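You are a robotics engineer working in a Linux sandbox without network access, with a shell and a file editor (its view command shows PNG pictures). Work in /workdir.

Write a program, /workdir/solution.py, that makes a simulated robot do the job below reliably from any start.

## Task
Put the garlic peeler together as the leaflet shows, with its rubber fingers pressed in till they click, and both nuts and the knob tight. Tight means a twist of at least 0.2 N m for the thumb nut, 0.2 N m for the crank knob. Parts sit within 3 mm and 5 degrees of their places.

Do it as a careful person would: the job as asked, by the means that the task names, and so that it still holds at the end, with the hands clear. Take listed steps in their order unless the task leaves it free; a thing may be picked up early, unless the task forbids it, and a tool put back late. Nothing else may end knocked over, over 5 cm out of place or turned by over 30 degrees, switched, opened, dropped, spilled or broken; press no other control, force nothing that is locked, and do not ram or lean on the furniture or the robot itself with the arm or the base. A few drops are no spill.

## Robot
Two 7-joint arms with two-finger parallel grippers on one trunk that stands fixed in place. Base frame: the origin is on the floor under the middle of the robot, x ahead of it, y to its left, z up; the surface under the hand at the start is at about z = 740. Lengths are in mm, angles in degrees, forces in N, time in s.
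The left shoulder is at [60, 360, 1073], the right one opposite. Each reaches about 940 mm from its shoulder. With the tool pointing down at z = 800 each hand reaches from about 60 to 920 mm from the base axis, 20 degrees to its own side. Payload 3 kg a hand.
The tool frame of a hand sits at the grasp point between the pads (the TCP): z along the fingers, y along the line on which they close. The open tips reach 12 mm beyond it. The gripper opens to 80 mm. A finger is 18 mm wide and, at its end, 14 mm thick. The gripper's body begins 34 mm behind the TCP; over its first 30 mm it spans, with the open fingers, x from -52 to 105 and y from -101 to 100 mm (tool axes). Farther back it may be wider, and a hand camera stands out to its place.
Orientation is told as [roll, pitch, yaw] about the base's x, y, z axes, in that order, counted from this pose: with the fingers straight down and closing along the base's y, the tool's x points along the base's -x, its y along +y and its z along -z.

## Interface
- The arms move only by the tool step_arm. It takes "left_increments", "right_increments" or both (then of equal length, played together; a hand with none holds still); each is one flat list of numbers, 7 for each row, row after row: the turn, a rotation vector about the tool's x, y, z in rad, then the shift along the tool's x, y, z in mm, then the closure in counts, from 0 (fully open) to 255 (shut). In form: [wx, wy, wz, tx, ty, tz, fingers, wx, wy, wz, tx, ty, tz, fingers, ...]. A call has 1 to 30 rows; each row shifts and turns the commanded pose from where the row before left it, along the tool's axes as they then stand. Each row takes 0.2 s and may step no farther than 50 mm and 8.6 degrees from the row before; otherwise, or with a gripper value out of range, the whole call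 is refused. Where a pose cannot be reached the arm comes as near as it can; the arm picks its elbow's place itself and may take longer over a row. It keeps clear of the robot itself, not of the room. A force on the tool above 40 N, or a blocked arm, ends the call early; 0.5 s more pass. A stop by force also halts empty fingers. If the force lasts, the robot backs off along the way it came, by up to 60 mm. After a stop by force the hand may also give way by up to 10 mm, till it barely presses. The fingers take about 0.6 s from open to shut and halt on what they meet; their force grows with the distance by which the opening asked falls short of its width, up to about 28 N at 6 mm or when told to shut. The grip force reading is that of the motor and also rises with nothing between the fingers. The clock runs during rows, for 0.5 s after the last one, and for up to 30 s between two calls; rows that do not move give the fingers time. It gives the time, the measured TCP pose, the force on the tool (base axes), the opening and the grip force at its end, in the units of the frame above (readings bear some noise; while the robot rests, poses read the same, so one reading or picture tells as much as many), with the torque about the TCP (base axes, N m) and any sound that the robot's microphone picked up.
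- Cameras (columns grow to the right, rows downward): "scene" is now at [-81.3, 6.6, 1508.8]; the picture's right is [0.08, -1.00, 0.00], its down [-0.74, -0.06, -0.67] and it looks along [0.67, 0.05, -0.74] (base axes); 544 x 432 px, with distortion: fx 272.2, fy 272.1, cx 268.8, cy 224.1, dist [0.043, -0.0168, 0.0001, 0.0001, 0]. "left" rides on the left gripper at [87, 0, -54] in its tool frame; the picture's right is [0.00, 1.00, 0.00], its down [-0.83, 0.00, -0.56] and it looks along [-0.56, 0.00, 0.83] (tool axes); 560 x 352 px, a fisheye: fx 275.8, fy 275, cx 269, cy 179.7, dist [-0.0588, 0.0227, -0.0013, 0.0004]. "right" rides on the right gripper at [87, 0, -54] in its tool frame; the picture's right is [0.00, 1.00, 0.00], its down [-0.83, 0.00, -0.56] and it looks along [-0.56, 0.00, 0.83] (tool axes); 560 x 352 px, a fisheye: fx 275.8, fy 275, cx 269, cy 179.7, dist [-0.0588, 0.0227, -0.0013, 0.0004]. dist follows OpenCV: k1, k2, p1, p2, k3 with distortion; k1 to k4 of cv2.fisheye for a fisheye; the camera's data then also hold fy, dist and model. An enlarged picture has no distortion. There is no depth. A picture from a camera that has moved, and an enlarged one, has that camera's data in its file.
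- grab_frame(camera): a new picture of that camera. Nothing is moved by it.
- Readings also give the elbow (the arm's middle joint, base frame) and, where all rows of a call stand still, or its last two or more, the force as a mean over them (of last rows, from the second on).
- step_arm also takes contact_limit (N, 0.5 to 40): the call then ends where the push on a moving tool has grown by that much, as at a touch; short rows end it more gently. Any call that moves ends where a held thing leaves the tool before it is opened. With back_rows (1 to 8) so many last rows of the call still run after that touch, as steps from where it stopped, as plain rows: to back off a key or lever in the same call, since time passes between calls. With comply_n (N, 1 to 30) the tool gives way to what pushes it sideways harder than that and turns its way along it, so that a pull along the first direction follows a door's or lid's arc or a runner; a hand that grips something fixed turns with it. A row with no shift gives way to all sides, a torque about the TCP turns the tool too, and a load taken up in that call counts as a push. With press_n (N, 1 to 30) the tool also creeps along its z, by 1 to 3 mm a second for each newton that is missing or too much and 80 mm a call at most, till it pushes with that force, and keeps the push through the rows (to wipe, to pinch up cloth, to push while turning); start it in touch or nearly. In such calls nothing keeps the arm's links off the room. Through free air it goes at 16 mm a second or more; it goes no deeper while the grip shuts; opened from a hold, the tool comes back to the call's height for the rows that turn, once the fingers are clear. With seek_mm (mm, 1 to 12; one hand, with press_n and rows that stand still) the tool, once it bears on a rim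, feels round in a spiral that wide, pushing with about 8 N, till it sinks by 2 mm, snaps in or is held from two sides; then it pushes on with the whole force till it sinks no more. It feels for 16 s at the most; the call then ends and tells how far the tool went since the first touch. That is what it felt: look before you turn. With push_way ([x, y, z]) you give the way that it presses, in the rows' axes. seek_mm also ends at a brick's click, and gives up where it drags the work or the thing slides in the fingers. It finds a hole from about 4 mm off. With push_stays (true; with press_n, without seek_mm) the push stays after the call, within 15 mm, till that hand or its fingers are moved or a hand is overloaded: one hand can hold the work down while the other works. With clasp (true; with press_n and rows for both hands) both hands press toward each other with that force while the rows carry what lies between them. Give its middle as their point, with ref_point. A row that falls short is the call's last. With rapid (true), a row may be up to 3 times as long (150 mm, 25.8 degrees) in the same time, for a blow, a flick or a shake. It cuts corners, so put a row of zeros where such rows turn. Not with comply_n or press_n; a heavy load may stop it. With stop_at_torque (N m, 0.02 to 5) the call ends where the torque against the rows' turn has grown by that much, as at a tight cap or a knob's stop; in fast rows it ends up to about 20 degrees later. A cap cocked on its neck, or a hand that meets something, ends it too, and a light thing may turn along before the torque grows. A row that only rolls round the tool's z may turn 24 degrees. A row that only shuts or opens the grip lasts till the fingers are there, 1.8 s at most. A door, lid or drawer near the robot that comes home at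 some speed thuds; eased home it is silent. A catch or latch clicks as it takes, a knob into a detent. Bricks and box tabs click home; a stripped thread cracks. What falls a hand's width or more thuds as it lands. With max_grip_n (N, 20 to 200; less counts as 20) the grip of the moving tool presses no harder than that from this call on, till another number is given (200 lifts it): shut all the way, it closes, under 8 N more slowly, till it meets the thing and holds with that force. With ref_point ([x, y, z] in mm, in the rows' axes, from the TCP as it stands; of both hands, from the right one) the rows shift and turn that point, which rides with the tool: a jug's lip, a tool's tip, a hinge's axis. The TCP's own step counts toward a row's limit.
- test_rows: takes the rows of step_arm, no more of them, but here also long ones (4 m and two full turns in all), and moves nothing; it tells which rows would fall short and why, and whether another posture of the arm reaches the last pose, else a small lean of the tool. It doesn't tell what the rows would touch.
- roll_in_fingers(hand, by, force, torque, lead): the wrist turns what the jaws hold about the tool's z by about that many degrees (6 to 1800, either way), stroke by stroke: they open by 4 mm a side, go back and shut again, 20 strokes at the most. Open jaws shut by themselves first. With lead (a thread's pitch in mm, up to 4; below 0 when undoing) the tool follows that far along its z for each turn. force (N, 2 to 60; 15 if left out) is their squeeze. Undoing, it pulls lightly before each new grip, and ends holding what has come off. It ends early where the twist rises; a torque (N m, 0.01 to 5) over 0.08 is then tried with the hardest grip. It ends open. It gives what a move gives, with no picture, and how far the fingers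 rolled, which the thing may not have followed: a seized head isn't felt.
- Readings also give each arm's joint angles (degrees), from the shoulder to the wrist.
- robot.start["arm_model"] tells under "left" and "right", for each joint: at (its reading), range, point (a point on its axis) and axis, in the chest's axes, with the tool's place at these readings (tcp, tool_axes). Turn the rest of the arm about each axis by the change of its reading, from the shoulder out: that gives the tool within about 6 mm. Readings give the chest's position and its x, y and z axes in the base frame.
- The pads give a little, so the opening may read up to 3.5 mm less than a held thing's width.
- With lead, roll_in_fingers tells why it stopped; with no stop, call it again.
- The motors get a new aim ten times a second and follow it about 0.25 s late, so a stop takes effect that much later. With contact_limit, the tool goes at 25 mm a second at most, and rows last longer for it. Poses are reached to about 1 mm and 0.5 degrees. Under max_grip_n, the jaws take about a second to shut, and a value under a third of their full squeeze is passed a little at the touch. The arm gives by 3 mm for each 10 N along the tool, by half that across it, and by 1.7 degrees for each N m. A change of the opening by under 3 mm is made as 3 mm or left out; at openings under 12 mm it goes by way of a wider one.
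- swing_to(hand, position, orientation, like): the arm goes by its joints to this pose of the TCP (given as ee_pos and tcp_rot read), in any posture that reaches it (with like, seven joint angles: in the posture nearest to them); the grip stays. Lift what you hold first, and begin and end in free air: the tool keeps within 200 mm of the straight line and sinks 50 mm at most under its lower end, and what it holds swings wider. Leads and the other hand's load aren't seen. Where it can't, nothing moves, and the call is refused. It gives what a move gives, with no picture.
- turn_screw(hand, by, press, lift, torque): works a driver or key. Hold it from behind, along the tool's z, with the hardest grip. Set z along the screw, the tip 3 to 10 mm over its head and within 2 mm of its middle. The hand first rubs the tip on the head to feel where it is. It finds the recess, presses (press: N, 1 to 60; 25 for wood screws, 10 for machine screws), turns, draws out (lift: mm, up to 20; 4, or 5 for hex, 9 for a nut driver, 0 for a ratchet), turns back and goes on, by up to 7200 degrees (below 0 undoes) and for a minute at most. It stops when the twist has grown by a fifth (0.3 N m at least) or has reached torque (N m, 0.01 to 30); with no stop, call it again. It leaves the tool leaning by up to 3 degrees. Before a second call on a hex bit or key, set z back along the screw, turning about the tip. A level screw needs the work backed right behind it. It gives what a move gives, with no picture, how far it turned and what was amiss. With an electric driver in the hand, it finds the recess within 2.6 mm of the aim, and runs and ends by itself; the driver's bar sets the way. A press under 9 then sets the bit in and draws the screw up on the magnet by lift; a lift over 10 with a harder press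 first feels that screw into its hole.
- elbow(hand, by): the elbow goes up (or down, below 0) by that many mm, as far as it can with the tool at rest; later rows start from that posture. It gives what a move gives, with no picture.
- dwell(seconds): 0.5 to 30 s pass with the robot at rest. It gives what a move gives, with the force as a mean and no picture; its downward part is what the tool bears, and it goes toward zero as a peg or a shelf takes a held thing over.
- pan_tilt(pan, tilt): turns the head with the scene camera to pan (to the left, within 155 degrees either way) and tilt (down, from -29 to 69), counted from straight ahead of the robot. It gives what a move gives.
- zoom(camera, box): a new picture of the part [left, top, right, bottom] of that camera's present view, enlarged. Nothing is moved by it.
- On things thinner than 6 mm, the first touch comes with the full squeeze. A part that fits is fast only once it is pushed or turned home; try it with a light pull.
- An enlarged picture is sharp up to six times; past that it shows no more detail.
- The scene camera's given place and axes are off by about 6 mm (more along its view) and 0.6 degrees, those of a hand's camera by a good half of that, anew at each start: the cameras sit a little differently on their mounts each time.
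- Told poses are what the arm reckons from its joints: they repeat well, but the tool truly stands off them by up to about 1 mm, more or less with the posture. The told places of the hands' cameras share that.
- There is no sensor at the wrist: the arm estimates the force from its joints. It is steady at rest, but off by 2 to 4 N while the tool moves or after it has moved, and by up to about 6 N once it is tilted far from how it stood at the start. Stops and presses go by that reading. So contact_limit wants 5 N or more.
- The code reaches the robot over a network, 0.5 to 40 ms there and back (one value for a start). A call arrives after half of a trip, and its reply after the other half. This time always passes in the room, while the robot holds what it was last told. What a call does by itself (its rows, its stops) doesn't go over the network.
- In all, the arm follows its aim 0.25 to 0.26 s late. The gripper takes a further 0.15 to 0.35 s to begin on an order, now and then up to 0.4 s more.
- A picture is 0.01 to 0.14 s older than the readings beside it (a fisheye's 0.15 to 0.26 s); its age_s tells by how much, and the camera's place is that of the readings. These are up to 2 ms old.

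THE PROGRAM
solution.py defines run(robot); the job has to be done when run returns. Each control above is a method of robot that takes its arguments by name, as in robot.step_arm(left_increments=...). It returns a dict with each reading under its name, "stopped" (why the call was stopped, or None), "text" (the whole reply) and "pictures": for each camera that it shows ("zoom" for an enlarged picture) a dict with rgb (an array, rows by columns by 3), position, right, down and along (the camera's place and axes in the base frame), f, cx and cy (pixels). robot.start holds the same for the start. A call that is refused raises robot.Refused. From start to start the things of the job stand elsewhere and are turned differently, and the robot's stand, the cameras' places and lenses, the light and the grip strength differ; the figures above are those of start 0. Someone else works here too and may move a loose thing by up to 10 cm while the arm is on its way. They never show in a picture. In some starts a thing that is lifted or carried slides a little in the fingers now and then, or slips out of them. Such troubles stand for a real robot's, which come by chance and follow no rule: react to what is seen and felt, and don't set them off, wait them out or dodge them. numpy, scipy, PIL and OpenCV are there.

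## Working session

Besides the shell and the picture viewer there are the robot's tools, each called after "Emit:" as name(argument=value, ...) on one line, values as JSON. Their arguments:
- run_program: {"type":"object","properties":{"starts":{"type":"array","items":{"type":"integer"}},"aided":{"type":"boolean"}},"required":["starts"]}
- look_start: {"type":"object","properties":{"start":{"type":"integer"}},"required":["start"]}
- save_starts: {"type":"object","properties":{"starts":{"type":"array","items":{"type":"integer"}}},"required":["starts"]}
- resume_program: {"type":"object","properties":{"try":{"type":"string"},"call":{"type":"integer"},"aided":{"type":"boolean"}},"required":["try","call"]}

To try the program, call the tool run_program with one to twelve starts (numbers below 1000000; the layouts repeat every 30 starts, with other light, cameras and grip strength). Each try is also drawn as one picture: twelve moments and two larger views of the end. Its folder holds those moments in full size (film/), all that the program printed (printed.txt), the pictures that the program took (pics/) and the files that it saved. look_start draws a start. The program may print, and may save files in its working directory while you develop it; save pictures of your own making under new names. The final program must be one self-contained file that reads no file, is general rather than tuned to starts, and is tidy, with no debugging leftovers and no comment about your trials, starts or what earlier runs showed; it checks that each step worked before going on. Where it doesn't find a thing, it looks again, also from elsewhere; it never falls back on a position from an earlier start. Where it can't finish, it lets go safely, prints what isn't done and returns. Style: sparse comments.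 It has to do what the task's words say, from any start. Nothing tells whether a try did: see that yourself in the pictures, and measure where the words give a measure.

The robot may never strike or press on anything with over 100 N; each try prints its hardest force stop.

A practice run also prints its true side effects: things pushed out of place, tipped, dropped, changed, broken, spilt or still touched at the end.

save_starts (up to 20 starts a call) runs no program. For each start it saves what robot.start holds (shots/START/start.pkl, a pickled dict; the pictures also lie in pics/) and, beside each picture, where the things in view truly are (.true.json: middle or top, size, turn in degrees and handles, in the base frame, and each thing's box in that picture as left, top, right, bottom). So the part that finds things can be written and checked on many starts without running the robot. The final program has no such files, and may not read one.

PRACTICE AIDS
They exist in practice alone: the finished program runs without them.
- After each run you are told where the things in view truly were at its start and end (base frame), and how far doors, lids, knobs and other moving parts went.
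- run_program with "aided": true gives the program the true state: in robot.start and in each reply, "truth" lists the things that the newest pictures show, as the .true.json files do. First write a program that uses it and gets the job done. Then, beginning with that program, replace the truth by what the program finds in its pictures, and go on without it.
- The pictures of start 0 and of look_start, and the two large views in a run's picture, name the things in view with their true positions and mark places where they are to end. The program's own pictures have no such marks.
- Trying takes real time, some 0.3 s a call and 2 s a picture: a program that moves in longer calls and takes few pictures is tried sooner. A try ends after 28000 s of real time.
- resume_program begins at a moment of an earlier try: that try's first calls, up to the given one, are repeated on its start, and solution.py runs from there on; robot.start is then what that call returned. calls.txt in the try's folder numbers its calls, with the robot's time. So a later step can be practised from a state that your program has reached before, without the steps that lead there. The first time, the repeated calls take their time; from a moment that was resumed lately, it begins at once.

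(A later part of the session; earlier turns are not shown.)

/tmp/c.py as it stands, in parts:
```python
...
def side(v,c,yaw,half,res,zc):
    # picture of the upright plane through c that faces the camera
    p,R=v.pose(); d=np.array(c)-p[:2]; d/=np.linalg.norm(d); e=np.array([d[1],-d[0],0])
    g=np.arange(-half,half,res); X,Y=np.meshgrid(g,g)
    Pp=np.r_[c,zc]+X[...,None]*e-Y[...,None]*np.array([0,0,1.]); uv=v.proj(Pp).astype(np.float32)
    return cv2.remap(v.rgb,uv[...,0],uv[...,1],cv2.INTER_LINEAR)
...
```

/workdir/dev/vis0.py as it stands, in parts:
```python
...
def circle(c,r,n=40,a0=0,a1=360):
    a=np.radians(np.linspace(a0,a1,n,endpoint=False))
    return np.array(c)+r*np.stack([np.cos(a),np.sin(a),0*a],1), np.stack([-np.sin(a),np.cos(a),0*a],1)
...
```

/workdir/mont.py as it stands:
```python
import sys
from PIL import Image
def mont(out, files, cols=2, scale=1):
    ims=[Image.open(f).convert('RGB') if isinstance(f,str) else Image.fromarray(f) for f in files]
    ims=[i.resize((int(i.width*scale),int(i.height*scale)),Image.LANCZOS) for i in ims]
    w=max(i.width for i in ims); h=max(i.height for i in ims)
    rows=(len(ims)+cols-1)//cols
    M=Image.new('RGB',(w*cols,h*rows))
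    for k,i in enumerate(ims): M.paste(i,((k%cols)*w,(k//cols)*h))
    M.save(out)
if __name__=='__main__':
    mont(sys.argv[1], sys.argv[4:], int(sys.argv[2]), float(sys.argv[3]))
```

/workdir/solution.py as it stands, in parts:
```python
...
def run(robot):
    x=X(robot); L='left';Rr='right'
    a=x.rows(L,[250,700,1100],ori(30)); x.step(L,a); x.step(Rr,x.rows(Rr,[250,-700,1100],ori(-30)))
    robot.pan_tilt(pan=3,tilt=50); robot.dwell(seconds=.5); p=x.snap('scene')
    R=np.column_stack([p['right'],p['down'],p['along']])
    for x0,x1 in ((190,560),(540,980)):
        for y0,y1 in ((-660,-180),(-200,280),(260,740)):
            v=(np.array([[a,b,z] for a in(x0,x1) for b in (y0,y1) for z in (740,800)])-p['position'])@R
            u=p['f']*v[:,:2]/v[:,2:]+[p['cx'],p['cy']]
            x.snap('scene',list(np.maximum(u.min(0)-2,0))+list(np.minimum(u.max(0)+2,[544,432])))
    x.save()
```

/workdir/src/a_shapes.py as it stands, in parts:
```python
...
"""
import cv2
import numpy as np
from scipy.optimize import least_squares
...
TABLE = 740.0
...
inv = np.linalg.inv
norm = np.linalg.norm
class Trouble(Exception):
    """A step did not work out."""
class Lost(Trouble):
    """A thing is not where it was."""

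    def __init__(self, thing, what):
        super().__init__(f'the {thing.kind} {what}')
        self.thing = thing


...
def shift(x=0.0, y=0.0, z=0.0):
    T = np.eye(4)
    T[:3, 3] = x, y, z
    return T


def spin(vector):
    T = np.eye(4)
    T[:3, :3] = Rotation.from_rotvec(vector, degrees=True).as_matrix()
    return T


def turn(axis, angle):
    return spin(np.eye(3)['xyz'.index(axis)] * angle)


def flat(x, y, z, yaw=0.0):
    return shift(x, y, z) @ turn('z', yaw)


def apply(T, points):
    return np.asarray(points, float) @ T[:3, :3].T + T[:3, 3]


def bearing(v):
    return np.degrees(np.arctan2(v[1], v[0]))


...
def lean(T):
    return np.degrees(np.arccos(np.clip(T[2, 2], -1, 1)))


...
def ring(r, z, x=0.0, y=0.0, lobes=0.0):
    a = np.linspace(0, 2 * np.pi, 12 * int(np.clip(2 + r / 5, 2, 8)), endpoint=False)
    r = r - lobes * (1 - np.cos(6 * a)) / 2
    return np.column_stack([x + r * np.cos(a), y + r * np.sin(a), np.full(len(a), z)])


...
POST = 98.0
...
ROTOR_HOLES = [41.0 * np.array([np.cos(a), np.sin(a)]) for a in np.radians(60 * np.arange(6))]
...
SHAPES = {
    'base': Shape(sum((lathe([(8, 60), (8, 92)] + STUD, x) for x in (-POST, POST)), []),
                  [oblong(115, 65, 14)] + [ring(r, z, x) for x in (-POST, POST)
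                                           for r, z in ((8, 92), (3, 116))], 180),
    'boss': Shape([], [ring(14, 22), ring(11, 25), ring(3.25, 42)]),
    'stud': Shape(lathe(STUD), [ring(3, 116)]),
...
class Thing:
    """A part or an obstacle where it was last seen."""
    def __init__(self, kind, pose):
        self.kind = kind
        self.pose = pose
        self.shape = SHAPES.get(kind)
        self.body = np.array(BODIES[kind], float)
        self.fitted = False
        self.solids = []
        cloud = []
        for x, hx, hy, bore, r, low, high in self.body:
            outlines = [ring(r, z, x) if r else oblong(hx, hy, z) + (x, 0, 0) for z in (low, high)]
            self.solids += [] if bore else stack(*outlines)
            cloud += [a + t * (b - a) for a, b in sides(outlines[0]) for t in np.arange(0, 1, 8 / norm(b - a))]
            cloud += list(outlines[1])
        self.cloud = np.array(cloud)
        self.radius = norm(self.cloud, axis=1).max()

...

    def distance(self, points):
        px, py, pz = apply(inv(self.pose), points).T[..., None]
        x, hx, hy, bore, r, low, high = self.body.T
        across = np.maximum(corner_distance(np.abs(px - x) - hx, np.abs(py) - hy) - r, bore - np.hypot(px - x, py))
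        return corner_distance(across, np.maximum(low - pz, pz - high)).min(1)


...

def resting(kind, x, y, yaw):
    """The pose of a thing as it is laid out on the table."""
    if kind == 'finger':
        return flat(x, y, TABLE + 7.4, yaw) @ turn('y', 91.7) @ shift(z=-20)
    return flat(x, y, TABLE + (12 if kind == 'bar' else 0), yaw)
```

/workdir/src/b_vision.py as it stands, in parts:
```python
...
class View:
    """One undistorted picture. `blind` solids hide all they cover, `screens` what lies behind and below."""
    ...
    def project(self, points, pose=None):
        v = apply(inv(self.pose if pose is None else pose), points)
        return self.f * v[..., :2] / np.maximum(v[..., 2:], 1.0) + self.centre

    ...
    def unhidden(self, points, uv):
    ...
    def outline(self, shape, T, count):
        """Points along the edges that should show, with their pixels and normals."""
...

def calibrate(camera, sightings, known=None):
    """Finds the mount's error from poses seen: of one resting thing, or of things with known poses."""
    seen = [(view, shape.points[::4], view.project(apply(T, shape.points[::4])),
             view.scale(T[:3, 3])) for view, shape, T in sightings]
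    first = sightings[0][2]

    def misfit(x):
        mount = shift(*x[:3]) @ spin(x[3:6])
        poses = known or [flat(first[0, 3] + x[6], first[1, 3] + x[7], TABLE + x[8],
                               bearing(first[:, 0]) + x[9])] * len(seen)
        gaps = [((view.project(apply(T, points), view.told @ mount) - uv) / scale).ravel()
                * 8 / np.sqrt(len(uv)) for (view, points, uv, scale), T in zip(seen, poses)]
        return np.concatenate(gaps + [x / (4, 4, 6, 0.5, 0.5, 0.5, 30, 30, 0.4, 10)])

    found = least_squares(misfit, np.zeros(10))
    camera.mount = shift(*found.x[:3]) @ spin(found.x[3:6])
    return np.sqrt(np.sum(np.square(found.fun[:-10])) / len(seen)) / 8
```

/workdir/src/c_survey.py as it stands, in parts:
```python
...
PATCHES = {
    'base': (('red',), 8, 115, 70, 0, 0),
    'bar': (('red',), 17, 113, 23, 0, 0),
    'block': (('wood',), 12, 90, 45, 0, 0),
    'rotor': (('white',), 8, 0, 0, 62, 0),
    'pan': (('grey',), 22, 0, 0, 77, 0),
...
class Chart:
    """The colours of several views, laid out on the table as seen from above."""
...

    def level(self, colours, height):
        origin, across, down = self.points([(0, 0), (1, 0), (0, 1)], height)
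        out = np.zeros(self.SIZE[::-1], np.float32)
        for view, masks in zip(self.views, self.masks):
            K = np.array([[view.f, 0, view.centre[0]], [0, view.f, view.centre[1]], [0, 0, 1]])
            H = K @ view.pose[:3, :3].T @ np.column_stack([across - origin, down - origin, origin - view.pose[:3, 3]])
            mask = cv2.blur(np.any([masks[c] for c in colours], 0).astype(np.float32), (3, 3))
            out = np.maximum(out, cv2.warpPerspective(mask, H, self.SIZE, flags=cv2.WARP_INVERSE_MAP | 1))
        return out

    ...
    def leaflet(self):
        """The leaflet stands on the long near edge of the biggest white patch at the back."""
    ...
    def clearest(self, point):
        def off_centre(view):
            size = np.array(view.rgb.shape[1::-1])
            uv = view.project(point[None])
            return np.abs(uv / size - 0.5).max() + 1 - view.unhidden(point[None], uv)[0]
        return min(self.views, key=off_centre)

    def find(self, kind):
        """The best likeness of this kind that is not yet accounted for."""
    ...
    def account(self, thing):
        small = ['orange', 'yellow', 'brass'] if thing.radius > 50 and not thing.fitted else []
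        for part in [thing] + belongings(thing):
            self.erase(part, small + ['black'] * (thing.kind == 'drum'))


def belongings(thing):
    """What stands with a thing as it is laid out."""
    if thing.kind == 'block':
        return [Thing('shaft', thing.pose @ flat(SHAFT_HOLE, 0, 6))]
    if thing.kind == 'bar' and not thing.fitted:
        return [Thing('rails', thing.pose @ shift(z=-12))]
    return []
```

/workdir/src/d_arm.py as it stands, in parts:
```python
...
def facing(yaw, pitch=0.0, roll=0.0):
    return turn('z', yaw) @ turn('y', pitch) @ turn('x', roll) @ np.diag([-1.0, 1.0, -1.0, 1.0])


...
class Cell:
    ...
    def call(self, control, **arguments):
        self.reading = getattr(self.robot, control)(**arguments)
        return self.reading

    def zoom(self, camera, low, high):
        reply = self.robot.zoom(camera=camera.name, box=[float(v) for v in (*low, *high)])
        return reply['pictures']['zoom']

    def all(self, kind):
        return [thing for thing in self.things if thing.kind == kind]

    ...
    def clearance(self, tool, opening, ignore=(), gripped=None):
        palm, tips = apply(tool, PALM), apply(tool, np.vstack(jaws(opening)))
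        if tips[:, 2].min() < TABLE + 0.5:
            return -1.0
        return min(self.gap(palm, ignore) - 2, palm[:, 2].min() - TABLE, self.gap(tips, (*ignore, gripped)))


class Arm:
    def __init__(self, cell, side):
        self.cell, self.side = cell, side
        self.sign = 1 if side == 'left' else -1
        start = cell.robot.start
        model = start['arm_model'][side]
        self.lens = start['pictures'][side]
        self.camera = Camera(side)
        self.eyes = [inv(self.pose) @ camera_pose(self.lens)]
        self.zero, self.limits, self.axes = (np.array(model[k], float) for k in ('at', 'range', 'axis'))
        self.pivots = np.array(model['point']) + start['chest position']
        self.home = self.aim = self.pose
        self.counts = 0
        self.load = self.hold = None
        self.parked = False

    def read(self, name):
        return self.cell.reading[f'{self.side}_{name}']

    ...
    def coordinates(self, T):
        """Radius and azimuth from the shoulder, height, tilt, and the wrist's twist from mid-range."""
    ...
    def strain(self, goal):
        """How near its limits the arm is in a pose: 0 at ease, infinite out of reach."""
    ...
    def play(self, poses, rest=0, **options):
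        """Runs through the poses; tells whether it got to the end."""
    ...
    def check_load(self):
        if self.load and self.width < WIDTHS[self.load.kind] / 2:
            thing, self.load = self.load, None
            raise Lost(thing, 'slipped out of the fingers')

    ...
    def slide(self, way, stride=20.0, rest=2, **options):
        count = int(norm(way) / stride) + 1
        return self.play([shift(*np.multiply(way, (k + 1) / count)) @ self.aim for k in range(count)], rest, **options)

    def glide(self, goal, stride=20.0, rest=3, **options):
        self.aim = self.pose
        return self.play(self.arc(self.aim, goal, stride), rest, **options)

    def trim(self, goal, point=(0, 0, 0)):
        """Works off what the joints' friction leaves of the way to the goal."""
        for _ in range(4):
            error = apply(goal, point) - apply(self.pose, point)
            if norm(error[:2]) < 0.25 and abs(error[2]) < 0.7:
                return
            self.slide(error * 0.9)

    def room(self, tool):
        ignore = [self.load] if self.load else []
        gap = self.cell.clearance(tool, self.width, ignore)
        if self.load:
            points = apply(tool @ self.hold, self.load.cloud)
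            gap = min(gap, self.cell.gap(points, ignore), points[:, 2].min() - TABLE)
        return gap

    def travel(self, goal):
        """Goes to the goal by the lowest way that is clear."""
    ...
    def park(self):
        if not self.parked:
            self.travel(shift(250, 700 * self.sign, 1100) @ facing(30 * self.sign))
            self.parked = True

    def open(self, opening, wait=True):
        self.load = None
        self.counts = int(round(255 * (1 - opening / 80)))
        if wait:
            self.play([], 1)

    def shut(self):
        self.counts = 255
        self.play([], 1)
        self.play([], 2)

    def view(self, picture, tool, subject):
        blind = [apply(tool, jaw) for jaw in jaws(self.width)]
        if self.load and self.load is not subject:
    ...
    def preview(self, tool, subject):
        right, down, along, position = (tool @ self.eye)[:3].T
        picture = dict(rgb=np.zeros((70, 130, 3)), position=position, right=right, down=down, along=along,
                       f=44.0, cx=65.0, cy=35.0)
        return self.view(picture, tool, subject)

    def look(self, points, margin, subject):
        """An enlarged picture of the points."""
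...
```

```bash
cd /workdir && python - <<'E'
s=open('src/a_shapes.py').read()
s=s.replace("        self.fitted = False\n","        self.fitted = False\n        self.riders = []\n")
s=s.replace('''    def distance(self, points):''','''    def move(self, pose):
        for rider in self.riders:
            rider.move(pose @ inv(self.pose) @ rider.pose)
        self.pose = pose

    def distance(self, points):''')
s=s.replace('''def resting(kind, x, y, yaw):''','''LYING = shift(z=20) @ turn('y', -91.7)


def resting(kind, x, y, yaw):''').replace("flat(x, y, TABLE + 7.4, yaw) @ turn('y', 91.7) @ shift(z=-20)","flat(x, y, TABLE + 7.4, yaw) @ inv(LYING)")
open('src/a_shapes.py','w').write(s)
s=open('src/d_arm.py').read()
s=s.replace("self.width < WIDTHS[self.load.kind] / 2","self.width < self.girth - 5").replace("        self.load = self.hold = None\n","        self.load = self.hold = None\n        self.girth = 0.0\n")
s=s.replace("        self.play([], 2)\n\n    def view","        self.play([], 2)\n        self.girth = self.width\n\n    def view")
open('src/d_arm.py','w').write(s)
s=open('src/a_shapes.py').read()
s=s.replace("import cv2\n","from collections import namedtuple\n\nimport cv2\n")
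open('src/a_shapes.py','w').write(s)
E
cat > src/e_plan.py <<'E'


# ---------------------------------------------------------------- choosing grips

Grip = namedtuple('Grip', 'tool width cost')
Plan = namedtuple('Plan', 'arm grip pose goal cost')


def pinches(x, z, width, yaws=(0,), pitches=(0, 15, -12, 30), frame=np.eye(4)):
    rise = {p: 12 * np.cos(np.radians(p)) + 9 * np.sin(np.radians(abs(p))) - 12 for p in pitches}
    return [Grip(frame @ shift(x, 0, z + rise[p]) @ facing(yaw, p), width, abs(p) / 25)
            for yaw in yaws for p in pitches]


GRIPS = {
    'pan': [Grip(shift(0, 75.6 * s, 20.5) @ facing(0, 0, -17 * s), 1.5, 0) for s in (1, -1)],
    'rotor': pinches(0, 26, 28, range(0, 60, 10)),
    'finger': pinches(-9, 6.1, 14, pitches=(0,), frame=LYING),
    'shaft': pinches(0, 59, 14, (0, 15, 30, 45), (0, 15, -12)),
    'drum': [Grip(shift(0, 66.5 * s, 70) @ facing(0, 45), 3.5, 0) for s in (1, -1)],
    'bar': pinches(0, 13, 38),
    'nut': pinches(0, 15, 24.5, pitches=(0,)),
    'bush': pinches(0, 22.5, 28),
    'crank': pinches(3, 13.7, 25.2, pitches=(0, -12)),
    'knob': pinches(0, 16.5, 25, pitches=(0,)),
}
# further grips that serve only to bring a part to a better place
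SHIFTING_GRIPS = {
    'finger': pinches(0, 6.1, 14, (0, 180), frame=LYING) + pinches(0, 6.1, 40, (90, 270), frame=LYING),
    'nut': pinches(0, 14, 24.5),
    'crank': pinches(20, 13.7, 24, (0,), (0, -12)) + pinches(3, 13.7, 25.2, (0, 180), (15, 30)),
    'knob': pinches(0, 15, 25),
}
SYMMETRY = {'pan': 15, 'rotor': 60, 'finger': 360, 'shaft': 60, 'drum': 15, 'bar': 180, 'nut': 60,
            'bush': 15, 'crank': 360, 'knob': 60}
PLAY = 12.0


def turned(T, step):
    return [T @ turn('z', a) for a in range(0, 360, step)]


def effort(arm, tool, opening, ignore=(), gripped=None, rise=100):
    """The cost of coming straight down to a pose."""
    cost = max(arm.strain(tool), arm.strain(shift(z=rise) @ tool))
    gap = 30.0
    for z in (0, 12, 28, 50, 80, 120):
        if cost == np.inf or gap < 1:
            return np.inf
        gap = min(gap, arm.cell.clearance(shift(z=z) @ tool, opening, ignore, gripped if z < 50 else None)
                  if z == 0 else arm.cell.clearance(shift(z=z) @ tool, opening, (*ignore, gripped)))
    return cost + 3 / gap if gap >= 1 else np.inf


def easiest(arm, poses, grip, **options):
    poses = sorted(poses, key=lambda T: arm.strain(T @ grip.tool))
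    best = (np.inf, None)
    for T in poses:
        if arm.strain(T @ grip.tool) + 0.1 >= best[0]:
            break
        best = min(best, (effort(arm, T @ grip.tool, grip.width + PLAY, **options), T), key=lambda b: b[0])
    return best


def choose(arms, thing, goals, grips, rise=100):
    """The best arm and grip for bringing a thing to one of the goals, or just for lifting it."""
    best = Plan(None, None, None, None, np.inf)
    for grip in sorted(grips, key=lambda grip: grip.cost):
        for arm in arms:
            if grip.cost + 0.25 >= best.cost:
                return best
            pick, pose = easiest(arm, turned(thing.pose, SYMMETRY[thing.kind]), grip, gripped=thing)
            place, goal = 0.1, None
            if goals and pick + grip.cost < best.cost:
                place, goal = easiest(arm, goals, grip, ignore=(thing,), rise=rise)
            if pick + place + grip.cost < best.cost:
                best = Plan(arm, grip, pose, goal, pick + place + grip.cost)
    return best if best.arm else None


def viewpoint(arm, tool, subject, shape, T):
    """A clear pose, turned like the tool, from which the camera sees the shape well and steeply."""
    centre, points = apply(T, shape.centre), apply(T, shape.points[::3])
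    least = max(135, 2.3 * shape.radius)
    best = (np.inf, None)
    for extra, slant, aside in [(e, s, a) for e in (0, 35, 75, 130) for s in (0, 12, 24) for a in (0, 22, -22)]:
        cost = extra / 250 + slant / 80 + abs(aside) / 120
        if cost >= best[0]:
            continue
        distance = least + extra
        angle = min(np.degrees(np.arctan(shape.radius / distance)) + 6 + slant, 45)
        ray = (turn('x', aside) @ turn('y', -angle))[:3, 2]
        U = shift(*(centre - apply(tool, arm.eye[:3, 3] + distance * ray))) @ tool
        cost += arm.strain(U) / 3
        if cost < best[0] and arm.room(U) > 12:
            view = arm.preview(U, subject)
            cost += 2 * (1 - view.unhidden(points, view.project(points)).mean())
            best = min(best, (cost, U), key=lambda b: b[0])
    if best[1] is None:
        raise Trouble(f'there is no place from which to look at the {subject.kind}')
    return best[1]
E
cat > src/f_job.py <<'E'


# ---------------------------------------------------------------- the job

COUNTS = {'finger': 6, 'nut': 2}
FOUND = 0.4
# what a part sits on, its height over that, how far over its place it first meets something, and is clear of all
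SEATS = {
    'pan': ('base', 14, 11, 34),
    'rotor': ('base', 25, 17, 24),
    'finger': ('rotor', 2, 8, 14),
    'shaft': ('rotor', 20, 14.6, 30),
    'drum': ('base', 16.5, 20, 126),
    'bar': ('base', 92, 24, 48),
    'nut': ('base', 102, 14, 22),
    'bush': ('shaft', 48, 27, 46),
    'crank': ('shaft', 66, 9, 28),
    'knob': ('shaft', 76, 11.5, 20),
}


class Workbench(Cell):
    """Finding, taking and putting down."""

    def scene_views(self):
        for arm in self.arms:
            arm.park()
        self.call('pan_tilt', pan=3, tilt=50)
        self.call('dwell', seconds=0.5)
        whole = View(self.robot.grab_frame(camera='scene')['pictures']['scene'], self.scene)
        views = []
        for xs in ((190, 560), (540, 980)):
            for ys in ((-660, -180), (-200, 280), (260, 740)):
                uv = whole.project([(x, y, z) for x in xs for y in ys for z in (TABLE, TABLE + 60)])
                low, high = np.maximum(uv.min(0) - 2, 0), np.minimum(uv.max(0) + 2, whole.rgb.shape[1::-1])
                views.append(View(self.zoom(self.scene, low, high), self.scene))
        return views

    def take_stock(self, views):
        """Renews what is known of the loose things."""
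        chart = Chart(views)
        self.top = chart
        self.things = [thing for thing in self.things if thing.fitted]
        self.things += filter(None, [chart.leaflet()])
        for thing in self.things:
            chart.account(thing)
        for kind in PATCHES:
            for _ in range(COUNTS.get(kind, 1) - len(self.all(kind))):
                thing = chart.find(kind)
                if thing:
                    thing.riders = [part for part in belongings(thing) if not self.all(part.kind)]
                    self.things += [thing] + thing.riders

    def first(self, kind):
        if not self.all(kind):
            raise Trouble(f'the {kind} is not to be seen')
        return self.all(kind)[0]

    def get_bearings(self):
        """Finds everything, and the errors in the three cameras' mounts."""
        views = self.scene_views()
        self.take_stock(views)
        marks = sorted([self.first('rotor'), self.first('block')], key=lambda thing: -thing.place[1])
        marks.append(self.first('base'))
        seen = [(self.top.clearest(thing.place), thing.shape, thing.pose) for thing in marks]
        for arm, thing in zip(self.arms, marks):
            self.calibrate_hand(arm, thing)
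            if arm.sign * marks[2].place[1] >= 0:
                self.measure(arm, marks[2], facing(0), span=35)
            arm.park()
        calibrate(self.scene, seen, [thing.pose for thing in marks])
        self.take_stock(views)

    def calibrate_hand(self, arm, thing):
        sightings = []
        azimuth = arm.coordinates(thing.pose @ facing(0))[1]
        for yaw, pitch in ((60, 0), (0, 25), (-30, 0), (-120, 0)):
            tool = facing(azimuth + yaw * arm.sign, pitch)
            eye = tool @ arm.eye
            tool = shift(*(thing.place - eye[:3, 3] - (140 + 1.3 * thing.shape.radius) * eye[:3, 2])) @ tool
            if arm.strain(tool) < np.inf and arm.room(tool) > 25:
                arm.travel(tool)
                view, _ = arm.look(apply(thing.pose, thing.shape.points), 14 if sightings else 35, thing)
                T, share = locate(view, thing.shape, thing.pose, 14 if sightings else 35, 6, (9, 9, 9, 1, 1, 3))
                if share < FOUND:
                    raise Lost(thing, 'is not where it was')
                thing.move(resting(thing.kind, *T[:2, 3], bearing(T[:, 0])))
                sightings.append((view, thing.shape, T))
        misfit, T = calibrate(arm.camera, sightings)
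        if len(sightings) < 3 or misfit > 1.5:
            raise Trouble(f'the {arm.side} camera could not be checked')
        thing.move(T)

    def spot(self, arm, thing, span, sweep, shape=None, offset=np.eye(4), earlier=None):
        """Looks at a thing from where the hand is; an earlier view adds the height."""
        shape = shape or thing.shape
        T = thing.pose @ offset
        view, _ = arm.look(apply(T, shape.points), span + 4, thing)
        twist = 3.0 if shape.period or thing.kind == 'finger' else 0.01
        frame = shift(*apply(T, shape.centre))
        slack = (6, 6, 1, 0.3, 0.3, twist)
        tries = [T]
        if thing.kind == 'finger' and not thing.fitted and not earlier:
            tries.append(T @ LYING @ turn('z', 180) @ inv(LYING))
        U, share = max((locate(view, shape, U, span, sweep * (twist > 1), slack) for U in tries), key=lambda f: f[1])
        if share < FOUND:
            raise Lost(thing, 'is not where it was')
        if earlier and norm(apply(U, shape.centre)[:2] - frame[:2, 3]) < 2.5:
            U, _ = refine([earlier, view], shape, U, frame, (6, 6, 3, 0.3, 0.3, twist), 1.5)
        thing.move(U @ inv(offset))
        return view

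    def measure(self, arm, thing, tool, span=12, shape=None, offset=np.eye(4)):
        shape = shape or thing.shape
        arm.travel(viewpoint(arm, tool, thing, shape, thing.pose @ offset))
        return self.spot(arm, thing, span, 30 if shape.period == 60 else 14, shape, offset)

    def take(self, thing, planner):
        """Lifts a thing as the planner says, once it has been seen from close by."""
        plan = planner()
        arm = plan.arm
        arm.other.park()
        arm.open(plan.grip.width + PLAY, wait=False)
        view = self.measure(arm, thing, plan.pose @ plan.grip.tool)
        plan = planner()
        if plan.arm is not arm:
            return self.take(thing, planner)
        thing.pose = plan.pose
        arm.open(plan.grip.width + PLAY, wait=False)
        rise = apply(thing.pose, thing.cloud)[:, 2].max() + 26 - (thing.pose @ plan.grip.tool)[2, 3]
        arm.travel(shift(z=max(rise, 36)) @ thing.pose @ plan.grip.tool)
        self.spot(arm, thing, 5, 5, earlier=view)
        tool = thing.pose @ plan.grip.tool
        tool = shift(*tool[:3, 3]) @ upright(thing.pose, thing.kind) @ shift(*-plan.grip.tool[:3, 3]) @ plan.grip.tool
        arm.glide(shift(z=max(rise, 36) - 10) @ tool)
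        arm.trim(shift(z=max(rise, 36) - 10) @ tool)
        if not arm.slide((0, 0, tool[2, 3] - arm.pose[2, 3]), 5, contact_limit=9):
            arm.slide((0, 0, 60))
            raise Lost(thing, 'could not be reached')
        arm.hold = inv(arm.pose) @ thing.pose
        arm.shut()
        if abs(arm.width - plan.grip.width) > 4.5:
            self.let_go(arm, plan.grip.width + PLAY)
            raise Lost(thing, 'was not gripped')
        for other in self.things:
            other.riders = [rider for rider in other.riders if rider is not thing]
        thing.riders = []
        arm.load = thing
        arm.slide((0, 0, 25), 6, 0)
        arm.slide((0, 0, 20), 10, 3)
        self.check_hold(arm)
        return plan

    def let_go(self, arm, opening, rise=60):
        if arm.load:
            arm.load.pose = arm.pose @ arm.hold
        arm.open(opening)
        arm.slide((0, 0, 20), 7, 0)
        arm.slide((0, 0, rise - 20))

    def check_hold(self, arm):
        """Sees how the part sits in the fingers."""
        thing = arm.load
        view, tool = arm.look(apply(arm.pose @ arm.hold, thing.shape.points), 8, thing)
        twist = 3.0 if thing.shape.period or thing.kind == 'finger' else 1.0
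        T, share = locate(view, thing.shape, tool @ arm.hold, 3, 3, (3, 2, 0.3, 1, 2, twist), tool)
        if share < FOUND:
            raise Trouble(f'the {thing.kind} is not seen in the hand')
        arm.hold = inv(tool) @ T

    def lower(self, arm, goal, contact, force=9, beyond=1.5):
        """Lowers the load into its place; returns how far over it the load has stopped."""
        tool = goal @ inv(arm.hold)
        tip = arm.hold[:3, 3]
        arm.glide(shift(z=contact + 3.5) @ tool, 8)
        arm.trim(shift(z=contact + 3.5) @ tool, tip)
        arm.slide((0, 0, tool[2, 3] - beyond - arm.pose[2, 3]), 1.5, contact_limit=force)
        return apply(arm.pose, tip)[2] - goal[2, 3]

    def set_aside(self, thing, usable):
        """Moves a thing to a free place from which it can be used."""
        grips = SHIFTING_GRIPS.get(thing.kind, GRIPS[thing.kind])
        pose, middle = thing.pose, (thing.cloud.min(0) + thing.cloud.max(0)) / 2
        size = norm(thing.cloud - middle, axis=1).max()
        spots = []
        for x in range(300, 720, 20):
            for y in range(-400, 401, 20):
                around = np.vstack([ring(r, TABLE + 10, x, y) for r in (1, size / 2, size, size + 12)])
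                gap = self.gap(around, [thing])
                if gap > 3 and self.top.on_table(around):
                    spots.append((np.hypot(x - 480, y) / 400 + np.hypot(*(pose[:2, 3] - (x, y))) / 800 - gap / 40, x, y))
        for _, x, y in sorted(spots)[:80]:
            for yaw in (0, 45, -45, 90, -90):
                T = resting(thing.kind, x, y, yaw)
                thing.pose = T = shift(*((x, y) - apply(T, middle)[:2])) @ T
                then = usable()
                thing.pose = pose
                goals = turned(T, SYMMETRY[thing.kind])
                if then and then.cost < 1.5 and choose(self.arms, thing, goals, grips):
                    plan = self.take(thing, lambda: required(choose(self.arms, thing, goals, grips), thing))
                    return self.put_down(plan.arm, plan.goal)
        raise Trouble(f'the {thing.kind} is out of reach')

    def put_down(self, arm, goal):
        arm.travel(shift(z=30) @ goal @ inv(arm.hold))
        self.check_hold(arm)
        self.lower(arm, goal, 2, beyond=1)
        self.let_go(arm, arm.width + PLAY)


def upright(T, kind):
    """The turn of a resting thing without the lean that measuring leaves."""
    return shift(*-resting(kind, 0, 0, 0)[:3, 3]) @ np.eye(4)


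def required(plan, thing):
    if not plan:
        raise Trouble(f'the {thing.kind} is out of reach')
    return plan
E
python - <<'E'
s=open('/workdir/src/f_job.py').read()
a=s.index('def upright('); b=s.index('def required(')
s=s[:a]+s[b:]
s=s.replace("""        tool = shift(*tool[:3, 3]) @ upright(thing.pose, thing.kind) @ shift(*-plan.grip.tool[:3, 3]) @ plan.grip.tool
""","").replace("slack = (6, 6, 1, 0.3, 0.3, twist)","slack = (6, 6, 1, 0.01, 0.01, twist)").replace("(6, 6, 3, 0.3, 0.3, twist)","(6, 6, 3, 0.01, 0.01, twist)")
s=s.replace("calibrate(self.scene, seen, [thing.pose for thing in marks])","misfit, _ = calibrate(self.scene, seen, [thing.pose for thing in marks])\n        if misfit > 4:\n            raise Trouble('the cameras disagree')")
open('/workdir/src/f_job.py','w').write(s)
v=open('/workdir/src/b_vision.py').read()
a=v.index('def calibrate(')
v=v[:a]+'''def calibrate(camera, sightings, known=None):
    """Finds the mount's error from poses seen: of one resting thing, or of things with known poses."""
    seen = [(view, shape.points[::4], view.project(apply(T, shape.points[::4])),
             view.scale(T[:3, 3])) for view, shape, T in sightings]
    first = sightings[0][2]
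    spread = (4, 4, 6, 0.5, 0.5, 0.5, 30, 30, 0.4, 10)

    def pose(x):
        return flat(first[0, 3] + x[6], first[1, 3] + x[7], TABLE + x[8], bearing(first[:, 0]) + x[9])

    def misfit(x):
        mount = shift(*x[:3]) @ spin(x[3:6])
        gaps = [((view.project(apply(T, points), view.told @ mount) - uv) / scale).ravel() * 8 / np.sqrt(len(uv))
                for (view, points, uv, scale), T in zip(seen, known or [pose(x)] * len(seen))]
        return np.concatenate(gaps + [x / spread])

    found = least_squares(misfit, np.zeros(10))
    camera.mount = shift(*found.x[:3]) @ spin(found.x[3:6])
    return norm(found.fun[:-10]) / np.sqrt(len(seen)) / 8, pose(found.x)
'''
open('/workdir/src/b_vision.py','w').write(v)
c=open('/workdir/src/c_survey.py').read()
c=c.replace('''    def level(self, colours, height):''','''    def on_table(self, points):
        cells = ((self.FAR, self.LEFT) - points[:, :2]) / self.STEP
        return self.table[tuple(cells.clip(0, np.subtract(self.table.shape, 1)).astype(int).T)].all()

    def level(self, colours, height):''')
open('/workdir/src/c_survey.py','w').write(c)
E
cat > src/g_steps.py <<'E'


class Assembly(Workbench):
    """The steps of the leaflet."""

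    def goals(self, kind):
        """The poses that a part of this kind may take next."""
        seat = self.first(SEATS[kind][0])
        T = seat.pose @ shift(z=SEATS[kind][1])
        if kind in ('finger', 'nut'):
            places = [T @ shift(*p) for p in (ROTOR_HOLES if kind == 'finger' else ((POST, 0), (-POST, 0)))]
            taken = [thing.place for thing in self.all(kind) if thing.fitted]
            places = [U for U in places if all(norm(U[:2, 3] - p[:2]) > 15 for p in taken)]
            return turned(max(places, key=lambda U: U[0, 3]), 20)
        return turned(T, {'crank': 60, 'knob': 20}.get(kind, SYMMETRY[kind]))

    def sight_seat(self, arm, kind, goal):
        """Measures what the part is to sit on; returns the goal as corrected."""
        seat = self.first(SEATS[kind][0])
        relative = inv(seat.pose) @ goal
        tool = goal @ inv(arm.hold)
        view = self.measure(arm, seat, tool)
        if kind in ('pan', 'rotor'):
            view = self.measure(arm, seat, tool, 4, SHAPES['boss'])
        if kind == 'nut':
            view = self.measure(arm, seat, tool, 4, SHAPES['stud'], shift(relative[0, 3]))
        return seat.pose @ relative

    def planner(self, thing):
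        if thing.kind != 'finger':
            return choose(self.arms, thing, self.goals(thing.kind), GRIPS[thing.kind], SEATS[thing.kind][3] + 20)
        givers = [arm.other for arm in self.arms if self.pressing(arm)[0] < np.inf]
        return choose(givers, thing, None, GRIPS['finger'])

    def pressing(self, arm):
        return easiest(arm, self.goals('finger'), UPRIGHT_FINGER, rise=60)

    def fetch(self, kind):
        loose = [thing for thing in self.all(kind) if not thing.fitted]
        if not loose:
            raise Trouble(f'a {kind} is not to be seen')
        plans = [self.planner(thing) for thing in loose]
        plan, thing = min(zip(plans, loose), key=lambda pair: pair[0].cost if pair[0] else np.inf)
        if not plan:
            self.set_aside(thing, lambda: self.planner(thing))
        plan = self.take(thing, lambda: required(self.planner(thing), thing))
        if kind == 'finger':
            self.hand_over(plan.arm)
            return plan.arm.other, self.pressing(plan.arm.other)[1]
        return plan.arm, plan.goal

    def hand_over(self, giver):
        """Passes a finger to the other hand, which takes it from behind so that it can press it in."""
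        taker, thing = giver.other, giver.load
        for z, x in [(z, x) for z in range(830, 980, 30) for x in (470, 430, 510)]:
            offer = shift(x, 0, z) @ facing(-90 * giver.sign, -45)
            reach = offer @ giver.hold @ UPRIGHT_FINGER.tool
            if giver.room(offer) > 15 and self.clearance(reach, 30, [thing]) > 15:
                break
        giver.travel(offer)
        self.check_hold(giver)
        thing.pose = giver.pose @ giver.hold
        reach = thing.pose @ UPRIGHT_FINGER.tool
        taker.open(28, wait=False)
        taker.travel(reach @ shift(z=-130))
        views = []
        for back in ((-45, 0, -70), (0, 0, -30)):
            taker.glide(reach @ shift(*back), 30)
            views.append(taker.look(apply(thing.pose, thing.shape.points), 8, thing)[0])
            thing.pose, share = locate(views[-1], thing.shape, thing.pose, 4, 0, (3, 3, 1.5, 1, 1, 0.01), reach)
            if share < FOUND:
                raise Trouble('the finger is not seen by the other hand')
        thing.pose, _ = refine(views, thing.shape, thing.pose, reach, (3, 3, 3, 2, 2, 0.01), 1.5)
        reach = thing.pose @ UPRIGHT_FINGER.tool
        taker.glide(reach @ shift(z=-22))
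        taker.trim(reach @ shift(z=-22))
        if not taker.slide(reach[:3, 3] - taker.pose[:3, 3], 4, contact_limit=8):
            raise Trouble('the hands met')
        taker.hold = inv(taker.pose) @ thing.pose
        taker.shut()
        if taker.width < 8:
            raise Trouble('the other hand missed the finger')
        giver.open(28)
        taker.load = thing
        giver.slide(-giver.pose[:3, 2] * 30, 8, 0)
        giver.slide(-giver.pose[:3, 2] * 90, 40, 0)
        giver.park()
        self.check_hold(taker)

    def fit(self, kind):
        arm, goal = self.fetch(kind)
        thing = arm.load
        seat, _, contact, clear = SEATS[kind]
        goal = self.sight_seat(arm, kind, goal)
        arm.travel(shift(z=clear) @ goal @ inv(arm.hold))
        self.check_hold(arm)
        arm.glide(shift(z=clear) @ goal @ inv(arm.hold))
        if kind == 'finger':
            left = self.lower(arm, goal, contact, 30, 8)
        elif kind in ('nut', 'knob'):
            left = self.lower(arm, goal, contact)
        else:
            left = self.lower(arm, goal, contact)
        print(kind, 'left', left, arm.read('force'))
        if kind in ('nut', 'knob'):
            arm.load = None
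            for _ in range(4):
                self.call('roll_in_fingers', hand=arm.side, by=1800, force=20, torque=0.3, lead=1.25)
                if self.reading['stopped']:
                    break
            arm.aim = arm.pose
            thing.pose = goal
        self.let_go(arm, arm.girth + PLAY + 2)
        thing.pose = goal
        thing.fitted = True
        self.first(seat).riders.append(thing)
        self.first('base').fitted = True
        self.measure(arm, thing, arm.pose, 5)


UPRIGHT_FINGER = Grip(shift(z=35) @ turn('x', 180), 14, 0)
STEPS = ['pan', 'rotor'] + ['finger'] * 6 + ['shaft', 'drum', 'bar', 'nut', 'nut', 'bush', 'crank', 'knob']


def run(robot):
    job = Assembly(robot)
    job.get_bearings()
    for kind in STEPS:
        job.fit(kind)
E
cat > dev/hook.py <<'E'


# ======== DEV HOOKS
import os, pickle, json, time, traceback
np.set_printoptions(suppress=True, linewidth=160, precision=2)
class _D: n=0; k=0; t0=time.time(); job=None; truth=None
def _desc(T): return '%s yaw %.1f lean %.1f'%(T[:3,3].round(1),bearing(T[:,2] if 60<lean(T)<120 else T[:,0]),lean(T))
def _name(shape): return next((k for k,s in SHAPES.items() if s is shape),'?')
class _Robot:
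    def __init__(s,r): s.r=r; s.start=r.start; s.Refused=r.Refused; _D.truth=r.start.get('truth')
    def __getattr__(s,name):
        def f(**a):
            out=getattr(s.r,name)(**a); _D.n+=1
            if out.get('truth'): _D.truth=out['truth']
            if name in('zoom','grab_frame'): return out
            h=a.get('hand') or ('left' if 'left_increments' in a else 'right')
            extra=[l for l in out['text'].split('\n') if not l.startswith(('t:','left','right','chest','head pan'))]
            opts={k:v for k,v in a.items() if 'increments' not in k}
            if VERBOSE or extra or out['stopped'] or (opts and name!='pan_tilt'):
                print('   #%d t%.0f %s %s %s p%s F%s w%.1f q%s %s'%(_D.n,out['t'],name,h[0],opts or '',out[h+'_ee_pos'],out[h+'_force'],out[h+'_grip_width'],np.round(out[h+'_joint angles']).astype(int).tolist() if VERBOSE else '',' | '.join(extra)))
            return out
        return f
def _save(view,shape,T,T0,label):
    im=np.clip(view.rgb*1.3,0,255).astype(np.uint8)
    for u in view.outline(shape,T,200)[1]: cv2.circle(im,(int(u[0]*8),int(u[1]*8)),8,(0,255,255),-1,cv2.LINE_AA,3)
    cv2.putText(im,label,(4,16),0,.55,(255,255,255),2); cv2.putText(im,label,(4,16),0,.55,(0,0,0),1)
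    os.makedirs('o',exist_ok=True); cv2.imwrite('o/%03d.jpg'%_D.k,im[...,::-1])
_locate=locate
def locate(view,shape,T,span,sweep,slack,frame=None):
    U,share=_locate(view,shape,T,span,sweep,slack,frame)
    if view.camera.name!='scene':
        _D.k+=1; F=shift(*apply(T,shape.centre)) if frame is None else frame
        d=inv(F)@U@inv(T)@F; who=traceback.extract_stack()[-2].name.strip('<>')
        if who=='genexpr': who='spot'
        _save(view,shape,U,T,'%d %s %s %s %.2f'%(_D.k,view.camera.name,who,_name(shape),share))
        st=dict(view.__dict__); st.pop('image'); st['camera']=(view.camera.name,view.camera.mount); st['rgb']=cv2.imencode('.png',view.rgb)[1]
        pickle.dump((st,_name(shape),T,span,sweep,slack,frame,U),open('o/%03d.pkl'%_D.k,'wb'))
        print('  [%d] %s %s %s share %.2f d%s r%s -> %s'%(_D.k,view.camera.name[0],who,_name(shape),share,d[:3,3].round(1),Rotation.from_matrix(d[:3,:3]).as_rotvec(degrees=True).round(1),_desc(U)))
    return U,share
_refine=refine
def refine(views,shape,T,frame,slack,reach):
    U,share=_refine(views,shape,T,frame,slack,reach)
    if len(views)>1: print('      both %.2f d%s -> %s'%(share,(inv(frame)@U@inv(T)@frame)[:3,3].round(1),_desc(U)))
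    return U,share
_calibrate=calibrate
def calibrate(camera,sightings,known=None):
    r=_calibrate(camera,sightings,known); m=camera.mount
    print('  calib',camera.name,'misfit %.2f'%r[0],m[:3,3],Rotation.from_matrix(m[:3,:3]).as_rotvec(degrees=True),_desc(r[1])); return r
def _dump(job,step):
    th=job.things
    st=dict(step=step,call=_D.n,things=[(t.kind,t.pose.tolist(),t.fitted,[th.index(r) for r in t.riders if r in th]) for t in th],scene=job.scene.mount.tolist(),
        arms=[(a.camera.mount.tolist(),a.eye.tolist(),a.counts,a.parked,a.home.tolist()) for a in job.arms],table=cv2.convexHull(cv2.findNonZero(job.top.table)).tolist(),
        start={k:job.robot.start[k] for k in('arm_model','chest position')},lens=[{k:np.array(v).tolist() for k,v in a.lens.items() if k!='rgb'} for a in job.arms])
    json.dump(st,open('state%02d.json'%step,'w'))
def _load(robot,st):
    robot.start=dict(robot.start); robot.start.update(st['start'])
    robot.start['pictures']={s:dict(l,rgb=np.zeros((352,560,3),np.uint8)) for s,l in zip(('left','right'),st['lens'])}
    job=Assembly(robot); _D.n=st['call']
    job.things=[Thing(k,np.array(p)) for k,p,f,r in st['things']]
    for t,(k,p,f,r) in zip(job.things,st['things']): t.fitted=f; t.riders=[job.things[i] for i in r]
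    job.scene.mount=np.array(st['scene'])
    for a,(m,e,c,p,h) in zip(job.arms,st['arms']): a.camera.mount=np.array(m); a.eyes=[np.array(e)]*20; a.counts=c; a.parked=p; a.home=np.array(h)
    job.top=Chart.__new__(Chart); job.top.table=np.zeros(Chart.SIZE[::-1],np.uint8); cv2.fillConvexPoly(job.top.table,np.array(st['table'],np.int32),1)
    return job
def run(robot):
    robot=_Robot(robot)
    try:
        if STATE: job=_load(robot,STATE)
        else:
            job=Assembly(robot); job.get_bearings()
            print('things',[(t.kind,t.place.round().astype(int).tolist()[:2]) for t in job.things])
        for i in range(STATE['step'] if STATE else 0,LAST):
            _dump(job,i); print('== step',i,STEPS[i],'call',_D.n,'t %.0f'%job.reading['t'],'real %.0f'%(time.time()-_D.t0))
            job.fit(STEPS[i])
        _dump(job,LAST)
    except Exception:
        print(traceback.format_exc()[-900:])
E
cat > dev/mk.py <<'E'
import sys,glob,json
# usage: mk.py final | mk.py LAST [statefile] [v]
src=''.join(open(f).read() for f in sorted(glob.glob('/workdir/src/[a-z]_*.py')))
a=sys.argv[1:]
if a[0]!='final':
    st=next((json.load(open(x)) for x in a if x.endswith('.json')),None)
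    src+=open('/workdir/dev/hook.py').read()+'\nLAST=%d\nVERBOSE=%s\nSTATE=%r\n'%(int(a[0]),'v' in a,st)
    for x in a:
        if x.endswith('.py'): src+=open(x).read()
    if st: print('resume call',st['call'])
open('/workdir/solution.py','w').write(src); compile(src,'solution.py','exec')
E
cat > dev/ov.py <<'E'
import sys,glob; sys.path[:0]=['/workdir']
from mont import mont
d=sorted(glob.glob('/workdir/runs/%s*'%sys.argv[1]))[0]; ks=[]
for x in sys.argv[2:]:
    a,_,b=x.partition('-'); ks+=range(int(a),int(b or a)+1)
cols=2 if len(ks)<=4 else 3 if len(ks)<=6 else 4 if len(ks)<=12 else 5
mont('/workdir/v/a.png',['%s/o/%03d.jpg'%(d,k) for k in ks],cols,min(1,1500/560/cols))
E
cat > /tmp/k2.py <<'E'
import glob,pickle,json,time,sys
exec(''.join(open(f).read() for f in sorted(glob.glob('/workdir/src/[a-z]_*.py'))))
np.set_printoptions(suppress=True,precision=1)
for s in map(int,sys.argv[1:]):
    class R: start=pickle.load(open(f'shots/{s}/start.pkl','rb'))
    job=Assembly(R()); P=pickle.load(open(f'runs/007_start{s}/pics.pkl','rb'))
    job.take_stock([View(p,job.scene) for p in P[1:]]); out=[];t0=time.time()
    for kind in STEPS:
        loose=[t for t in job.all(kind) if not t.fitted]; plans=[job.planner(t) for t in loose]
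        plan,thing=min(zip(plans,loose),key=lambda p:p[0].cost if p[0] else np.inf)
        if not plan:
            rec=[]
            job.take=lambda th,pl:pl()
            def pd(arm,goal): thing.pose=goal; rec.append('RELAY(%s>%s)'%(arm.side[0],goal[:2,3].round()))
            job.put_down=pd; p0=thing.place[:2].round()
            try: job.set_aside(thing,lambda:job.planner(thing))
            except Trouble as e: out.append('FAIL %s %s'%(kind,p0)); thing.fitted=True; thing.pose=job.goals(kind)[0]; continue
            out+=[str(p0)]+rec; plan=job.planner(thing)
        out.append('%s:%s%.1f'%(kind,plan.arm.side[0],plan.cost))
        for o in job.things: o.riders=[r for r in o.riders if r is not thing]
        thing.pose=job.pressing(plan.arm.other)[1] if kind=='finger' else plan.goal; thing.fitted=True
    print(s,'%.0fs'%(time.time()-t0),' '.join(out))
E
python /tmp/k2.py 0 2 3 6 7 8 13 14 15 16 17 18
```

```text
Still running in the background as job /tmp/bash_jobs.1000/3e27849f294c (pid 2368).
```

```bash
cat /tmp/bash_jobs.1000/3e27849f294c/stdout /tmp/bash_jobs.1000/3e27849f294c/stderr; kill -- -$(cat /tmp/bash_jobs.1000/3e27849f294c/pid); cd /workdir; timeout -s INT 100 python -u -m cProfile -s cumtime /tmp/k2.py 0 2>&1 | head -40 | cut -c1-400
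```

```text
         104518249 function calls (104135116 primitive calls) in 99.958 seconds

   Ordered by: cumulative time

   ncalls  tottime  percall  cumtime  percall filename:lineno(function)
    510/1    0.018    0.000   99.959   99.959 {built-in method builtins.exec}
        1    0.000    0.000   99.959   99.959 k2.py:1(<module>)
     7564    0.074    0.000   93.981    0.012 <string>:933(easiest)
        1    0.007    0.007   89.567   89.567 <string>:1160(set_aside)
    48383   19.066    0.000   65.253    0.001 <string>:722(strain)
      284    0.002    0.000   59.670    0.210 <string>:1223(planner)
      567    0.004    0.000   55.917    0.099 <string>:1229(pressing)
      264    0.000    0.000   55.038    0.208 k2.py:16(<lambda>)
     9463    0.091    0.000   49.894    0.005 <string>:921(effort)
      493    0.022    0.000   38.344    0.078 <string>:943(choose)
776058/409098    0.214    0.000   30.464    0.000 {built-in method builtins.sorted}
    17461    0.041    0.000   30.344    0.002 <string>:934(<lambda>)
    15318    0.071    0.000   28.426    0.002 <string>:665(clearance)
    31497    6.017    0.000   27.864    0.001 <string>:656(gap)
  2136320   13.963    0.000   13.963    0.000 {method 'reduce' of 'numpy.ufunc' objects}
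   622647    0.171    0.000   11.891    0.000 {method 'sum' of 'numpy.ndarray' objects}
   622647    0.104    0.000   11.720    0.000 _methods.py:49(_sum)
   103441    3.650    0.000    9.793    0.000 <string>:208(distance)
  1787316    7.331    0.000    9.609    0.000 <string>:38(spin)
   255991    2.343    0.000    8.054    0.000 numeric.py:1556(cross)
  5973777    5.746    0.000    7.872    0.000 _twodim_base_impl.py:176(eye)
  3469313    1.973    0.000    6.484    0.000 <string>:32(shift)
   245588    2.734    0.000    5.506    0.000 numeric.py:2373(isclose)
   767991    1.368    0.000    5.006    0.000 numeric.py:1482(moveaxis)
        1    0.000    0.000    4.920    4.920 <string>:1018(take_stock)
       17    0.001    0.000    4.852    0.285 <string>:583(find)
  1908533    4.158    0.000    4.404    0.000 <string>:52(apply)
   207160    3.556    0.000    3.556    0.000 <string>:215(corner_distance)
    48383    0.487    0.000    3.141    0.000 <string>:709(coordinates)
  1541989    1.949    0.000    3.076    0.000 numeric.py:1420(normalize_axis_tuple)
       17    0.058    0.003    3.003    0.177 <string>:559(peak)
      278    2.756    0.010    2.756    0.010 {filter2D}
   982472    0.853    0.000    2.282    0.000 fromnumeric.py:89(_wrapreduction_any_all)
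   245587    1.567    0.000    2.156    0.000 _index_tricks_impl.py:344(__getitem__)
   208616    0.853    0.000    2.152    0.000 _linalg.py:382(solve)
```

```bash
cd /workdir && sed -i "s/        plan,thing=min(zip(plans,loose),key=lambda p:p\[0\].cost if p\[0\] else np.inf)/&\n        if len(sys.argv)==2: print(kind,[p and (p.arm.side,round(p.cost,2)) for p in plans],flush=True)/" /tmp/k2.py && timeout -s INT 20 python -u /tmp/k2.py 0 2>&1 | head -30 | cut -c1-300
```

```text
pan [('left', np.float64(0.41))]
rotor [('left', np.float64(0.47))]
finger [None, None, ('right', np.float64(0.55)), ('right', np.float64(0.96)), ('right', np.float64(0.44)), None]
finger [None, None, ('right', np.float64(0.55)), ('right', np.float64(0.96)), None]
finger [None, None, ('left', np.float64(0.64)), None]
finger [None, None, None]
Traceback (most recent call last):
  File "/tmp/k2.py", line 17, in <module>
    try: job.set_aside(thing,lambda:job.planner(thing))
         ~~~~~~~~~~~~~^^^^^^^^^^^^^^^^^^^^^^^^^^^^^^^^^
  File "<string>", line 1179, in set_aside
  File "<string>", line 950, in choose
  File "<string>", line 934, in easiest
  File "<string>", line 934, in <lambda>
  File "<string>", line 734, in strain
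  File "<string>", line 40, in spin
KeyboardInterrupt
```

```bash
cd /workdir && cat > dev/truth.py <<'E'
import glob,pickle,json,time,sys
exec(''.join(open(f).read() for f in sorted(glob.glob('/workdir/src/[a-z]_*.py'))))
np.set_printoptions(suppress=True,precision=1,linewidth=170)
NAMES={'peeler base':'base','skin pan':'pan','peeler rotor':'rotor','drive shaft':'shaft','peeling drum':'drum','bearing bar':'bar','brass bush':'bush','peeler crank':'crank','rubber finger':'finger','thumb nut':'nut'}
def surveyed(s):
    class R: start=pickle.load(open(f'/workdir/shots/{s}/start.pkl','rb'))
    job=Assembly(R()); f=f'/tmp/sv{s}.pkl'
    import os
    if os.path.exists(f):
        th,tab=pickle.load(open(f,'rb')); job.things=[Thing(k,p) for k,p in th]; job.top=Chart.__new__(Chart); job.top.table=tab
    else:
        P=pickle.load(open(f'/workdir/runs/007_start{s}/pics.pkl','rb')); job.take_stock([View(p,job.scene) for p in P[1:]])
        pickle.dump(([(t.kind,t.pose) for t in job.things],job.top.table),open(f,'wb'))
    return job
E
cat > /tmp/k3.py <<'E'
exec(open('/workdir/dev/truth.py').read())
for s in (0,2,3,6,7,8,13,14,15,16,17,18):
    job=surveyed(s); out=[]
    for f in job.all('finger'):
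        ends=apply(f.pose,[(0,0,0),(0,0,20),(0,0,40)])
        for o in job.things:
            if o is not f and o.kind not in('leaflet',):
                d=np.min([o.distance(ends*(1,1,0)+(0,0,z)) for z in (745,755)],0)
                if d.min()<24: out.append('%s%s'%(o.kind,d.round().astype(int)))
    print(s,' '.join(out))
E
timeout 300 python /tmp/k3.py
```

```text
0 block[ 5 14 23] block[45 29 13] block[44 33 22]
2 drum[20 39 58]
3 block[36 26 17]
6 block[22 27 32] block[23 38 53] block[24 11 13]
7 block[ 2 20 38] block[ 8 10 13]
8 block[ 6 14 22] finger[58 38 18] finger[20 36 54] block[28 17  6]
13 finger[32 27 23] finger[52 36 22] finger[34 28 23] finger[22 30 45]
14 bar[29 24 20] finger[29 18 20] finger[51 31 12]
15 knob[ 6 25 45]
16 base[57 38 18] block[57 40 23]
17 bar[35 26 17] rails[46 27  8] bar[ 6 23 39] rails[ 7 23 43] block[23 41 59] block[ 9 17 26]
18 drum[21 40 59] finger[10 22 40] block[39 30 21] finger[ 9 24 43] finger[23 23 35] finger[18 30 46]
```

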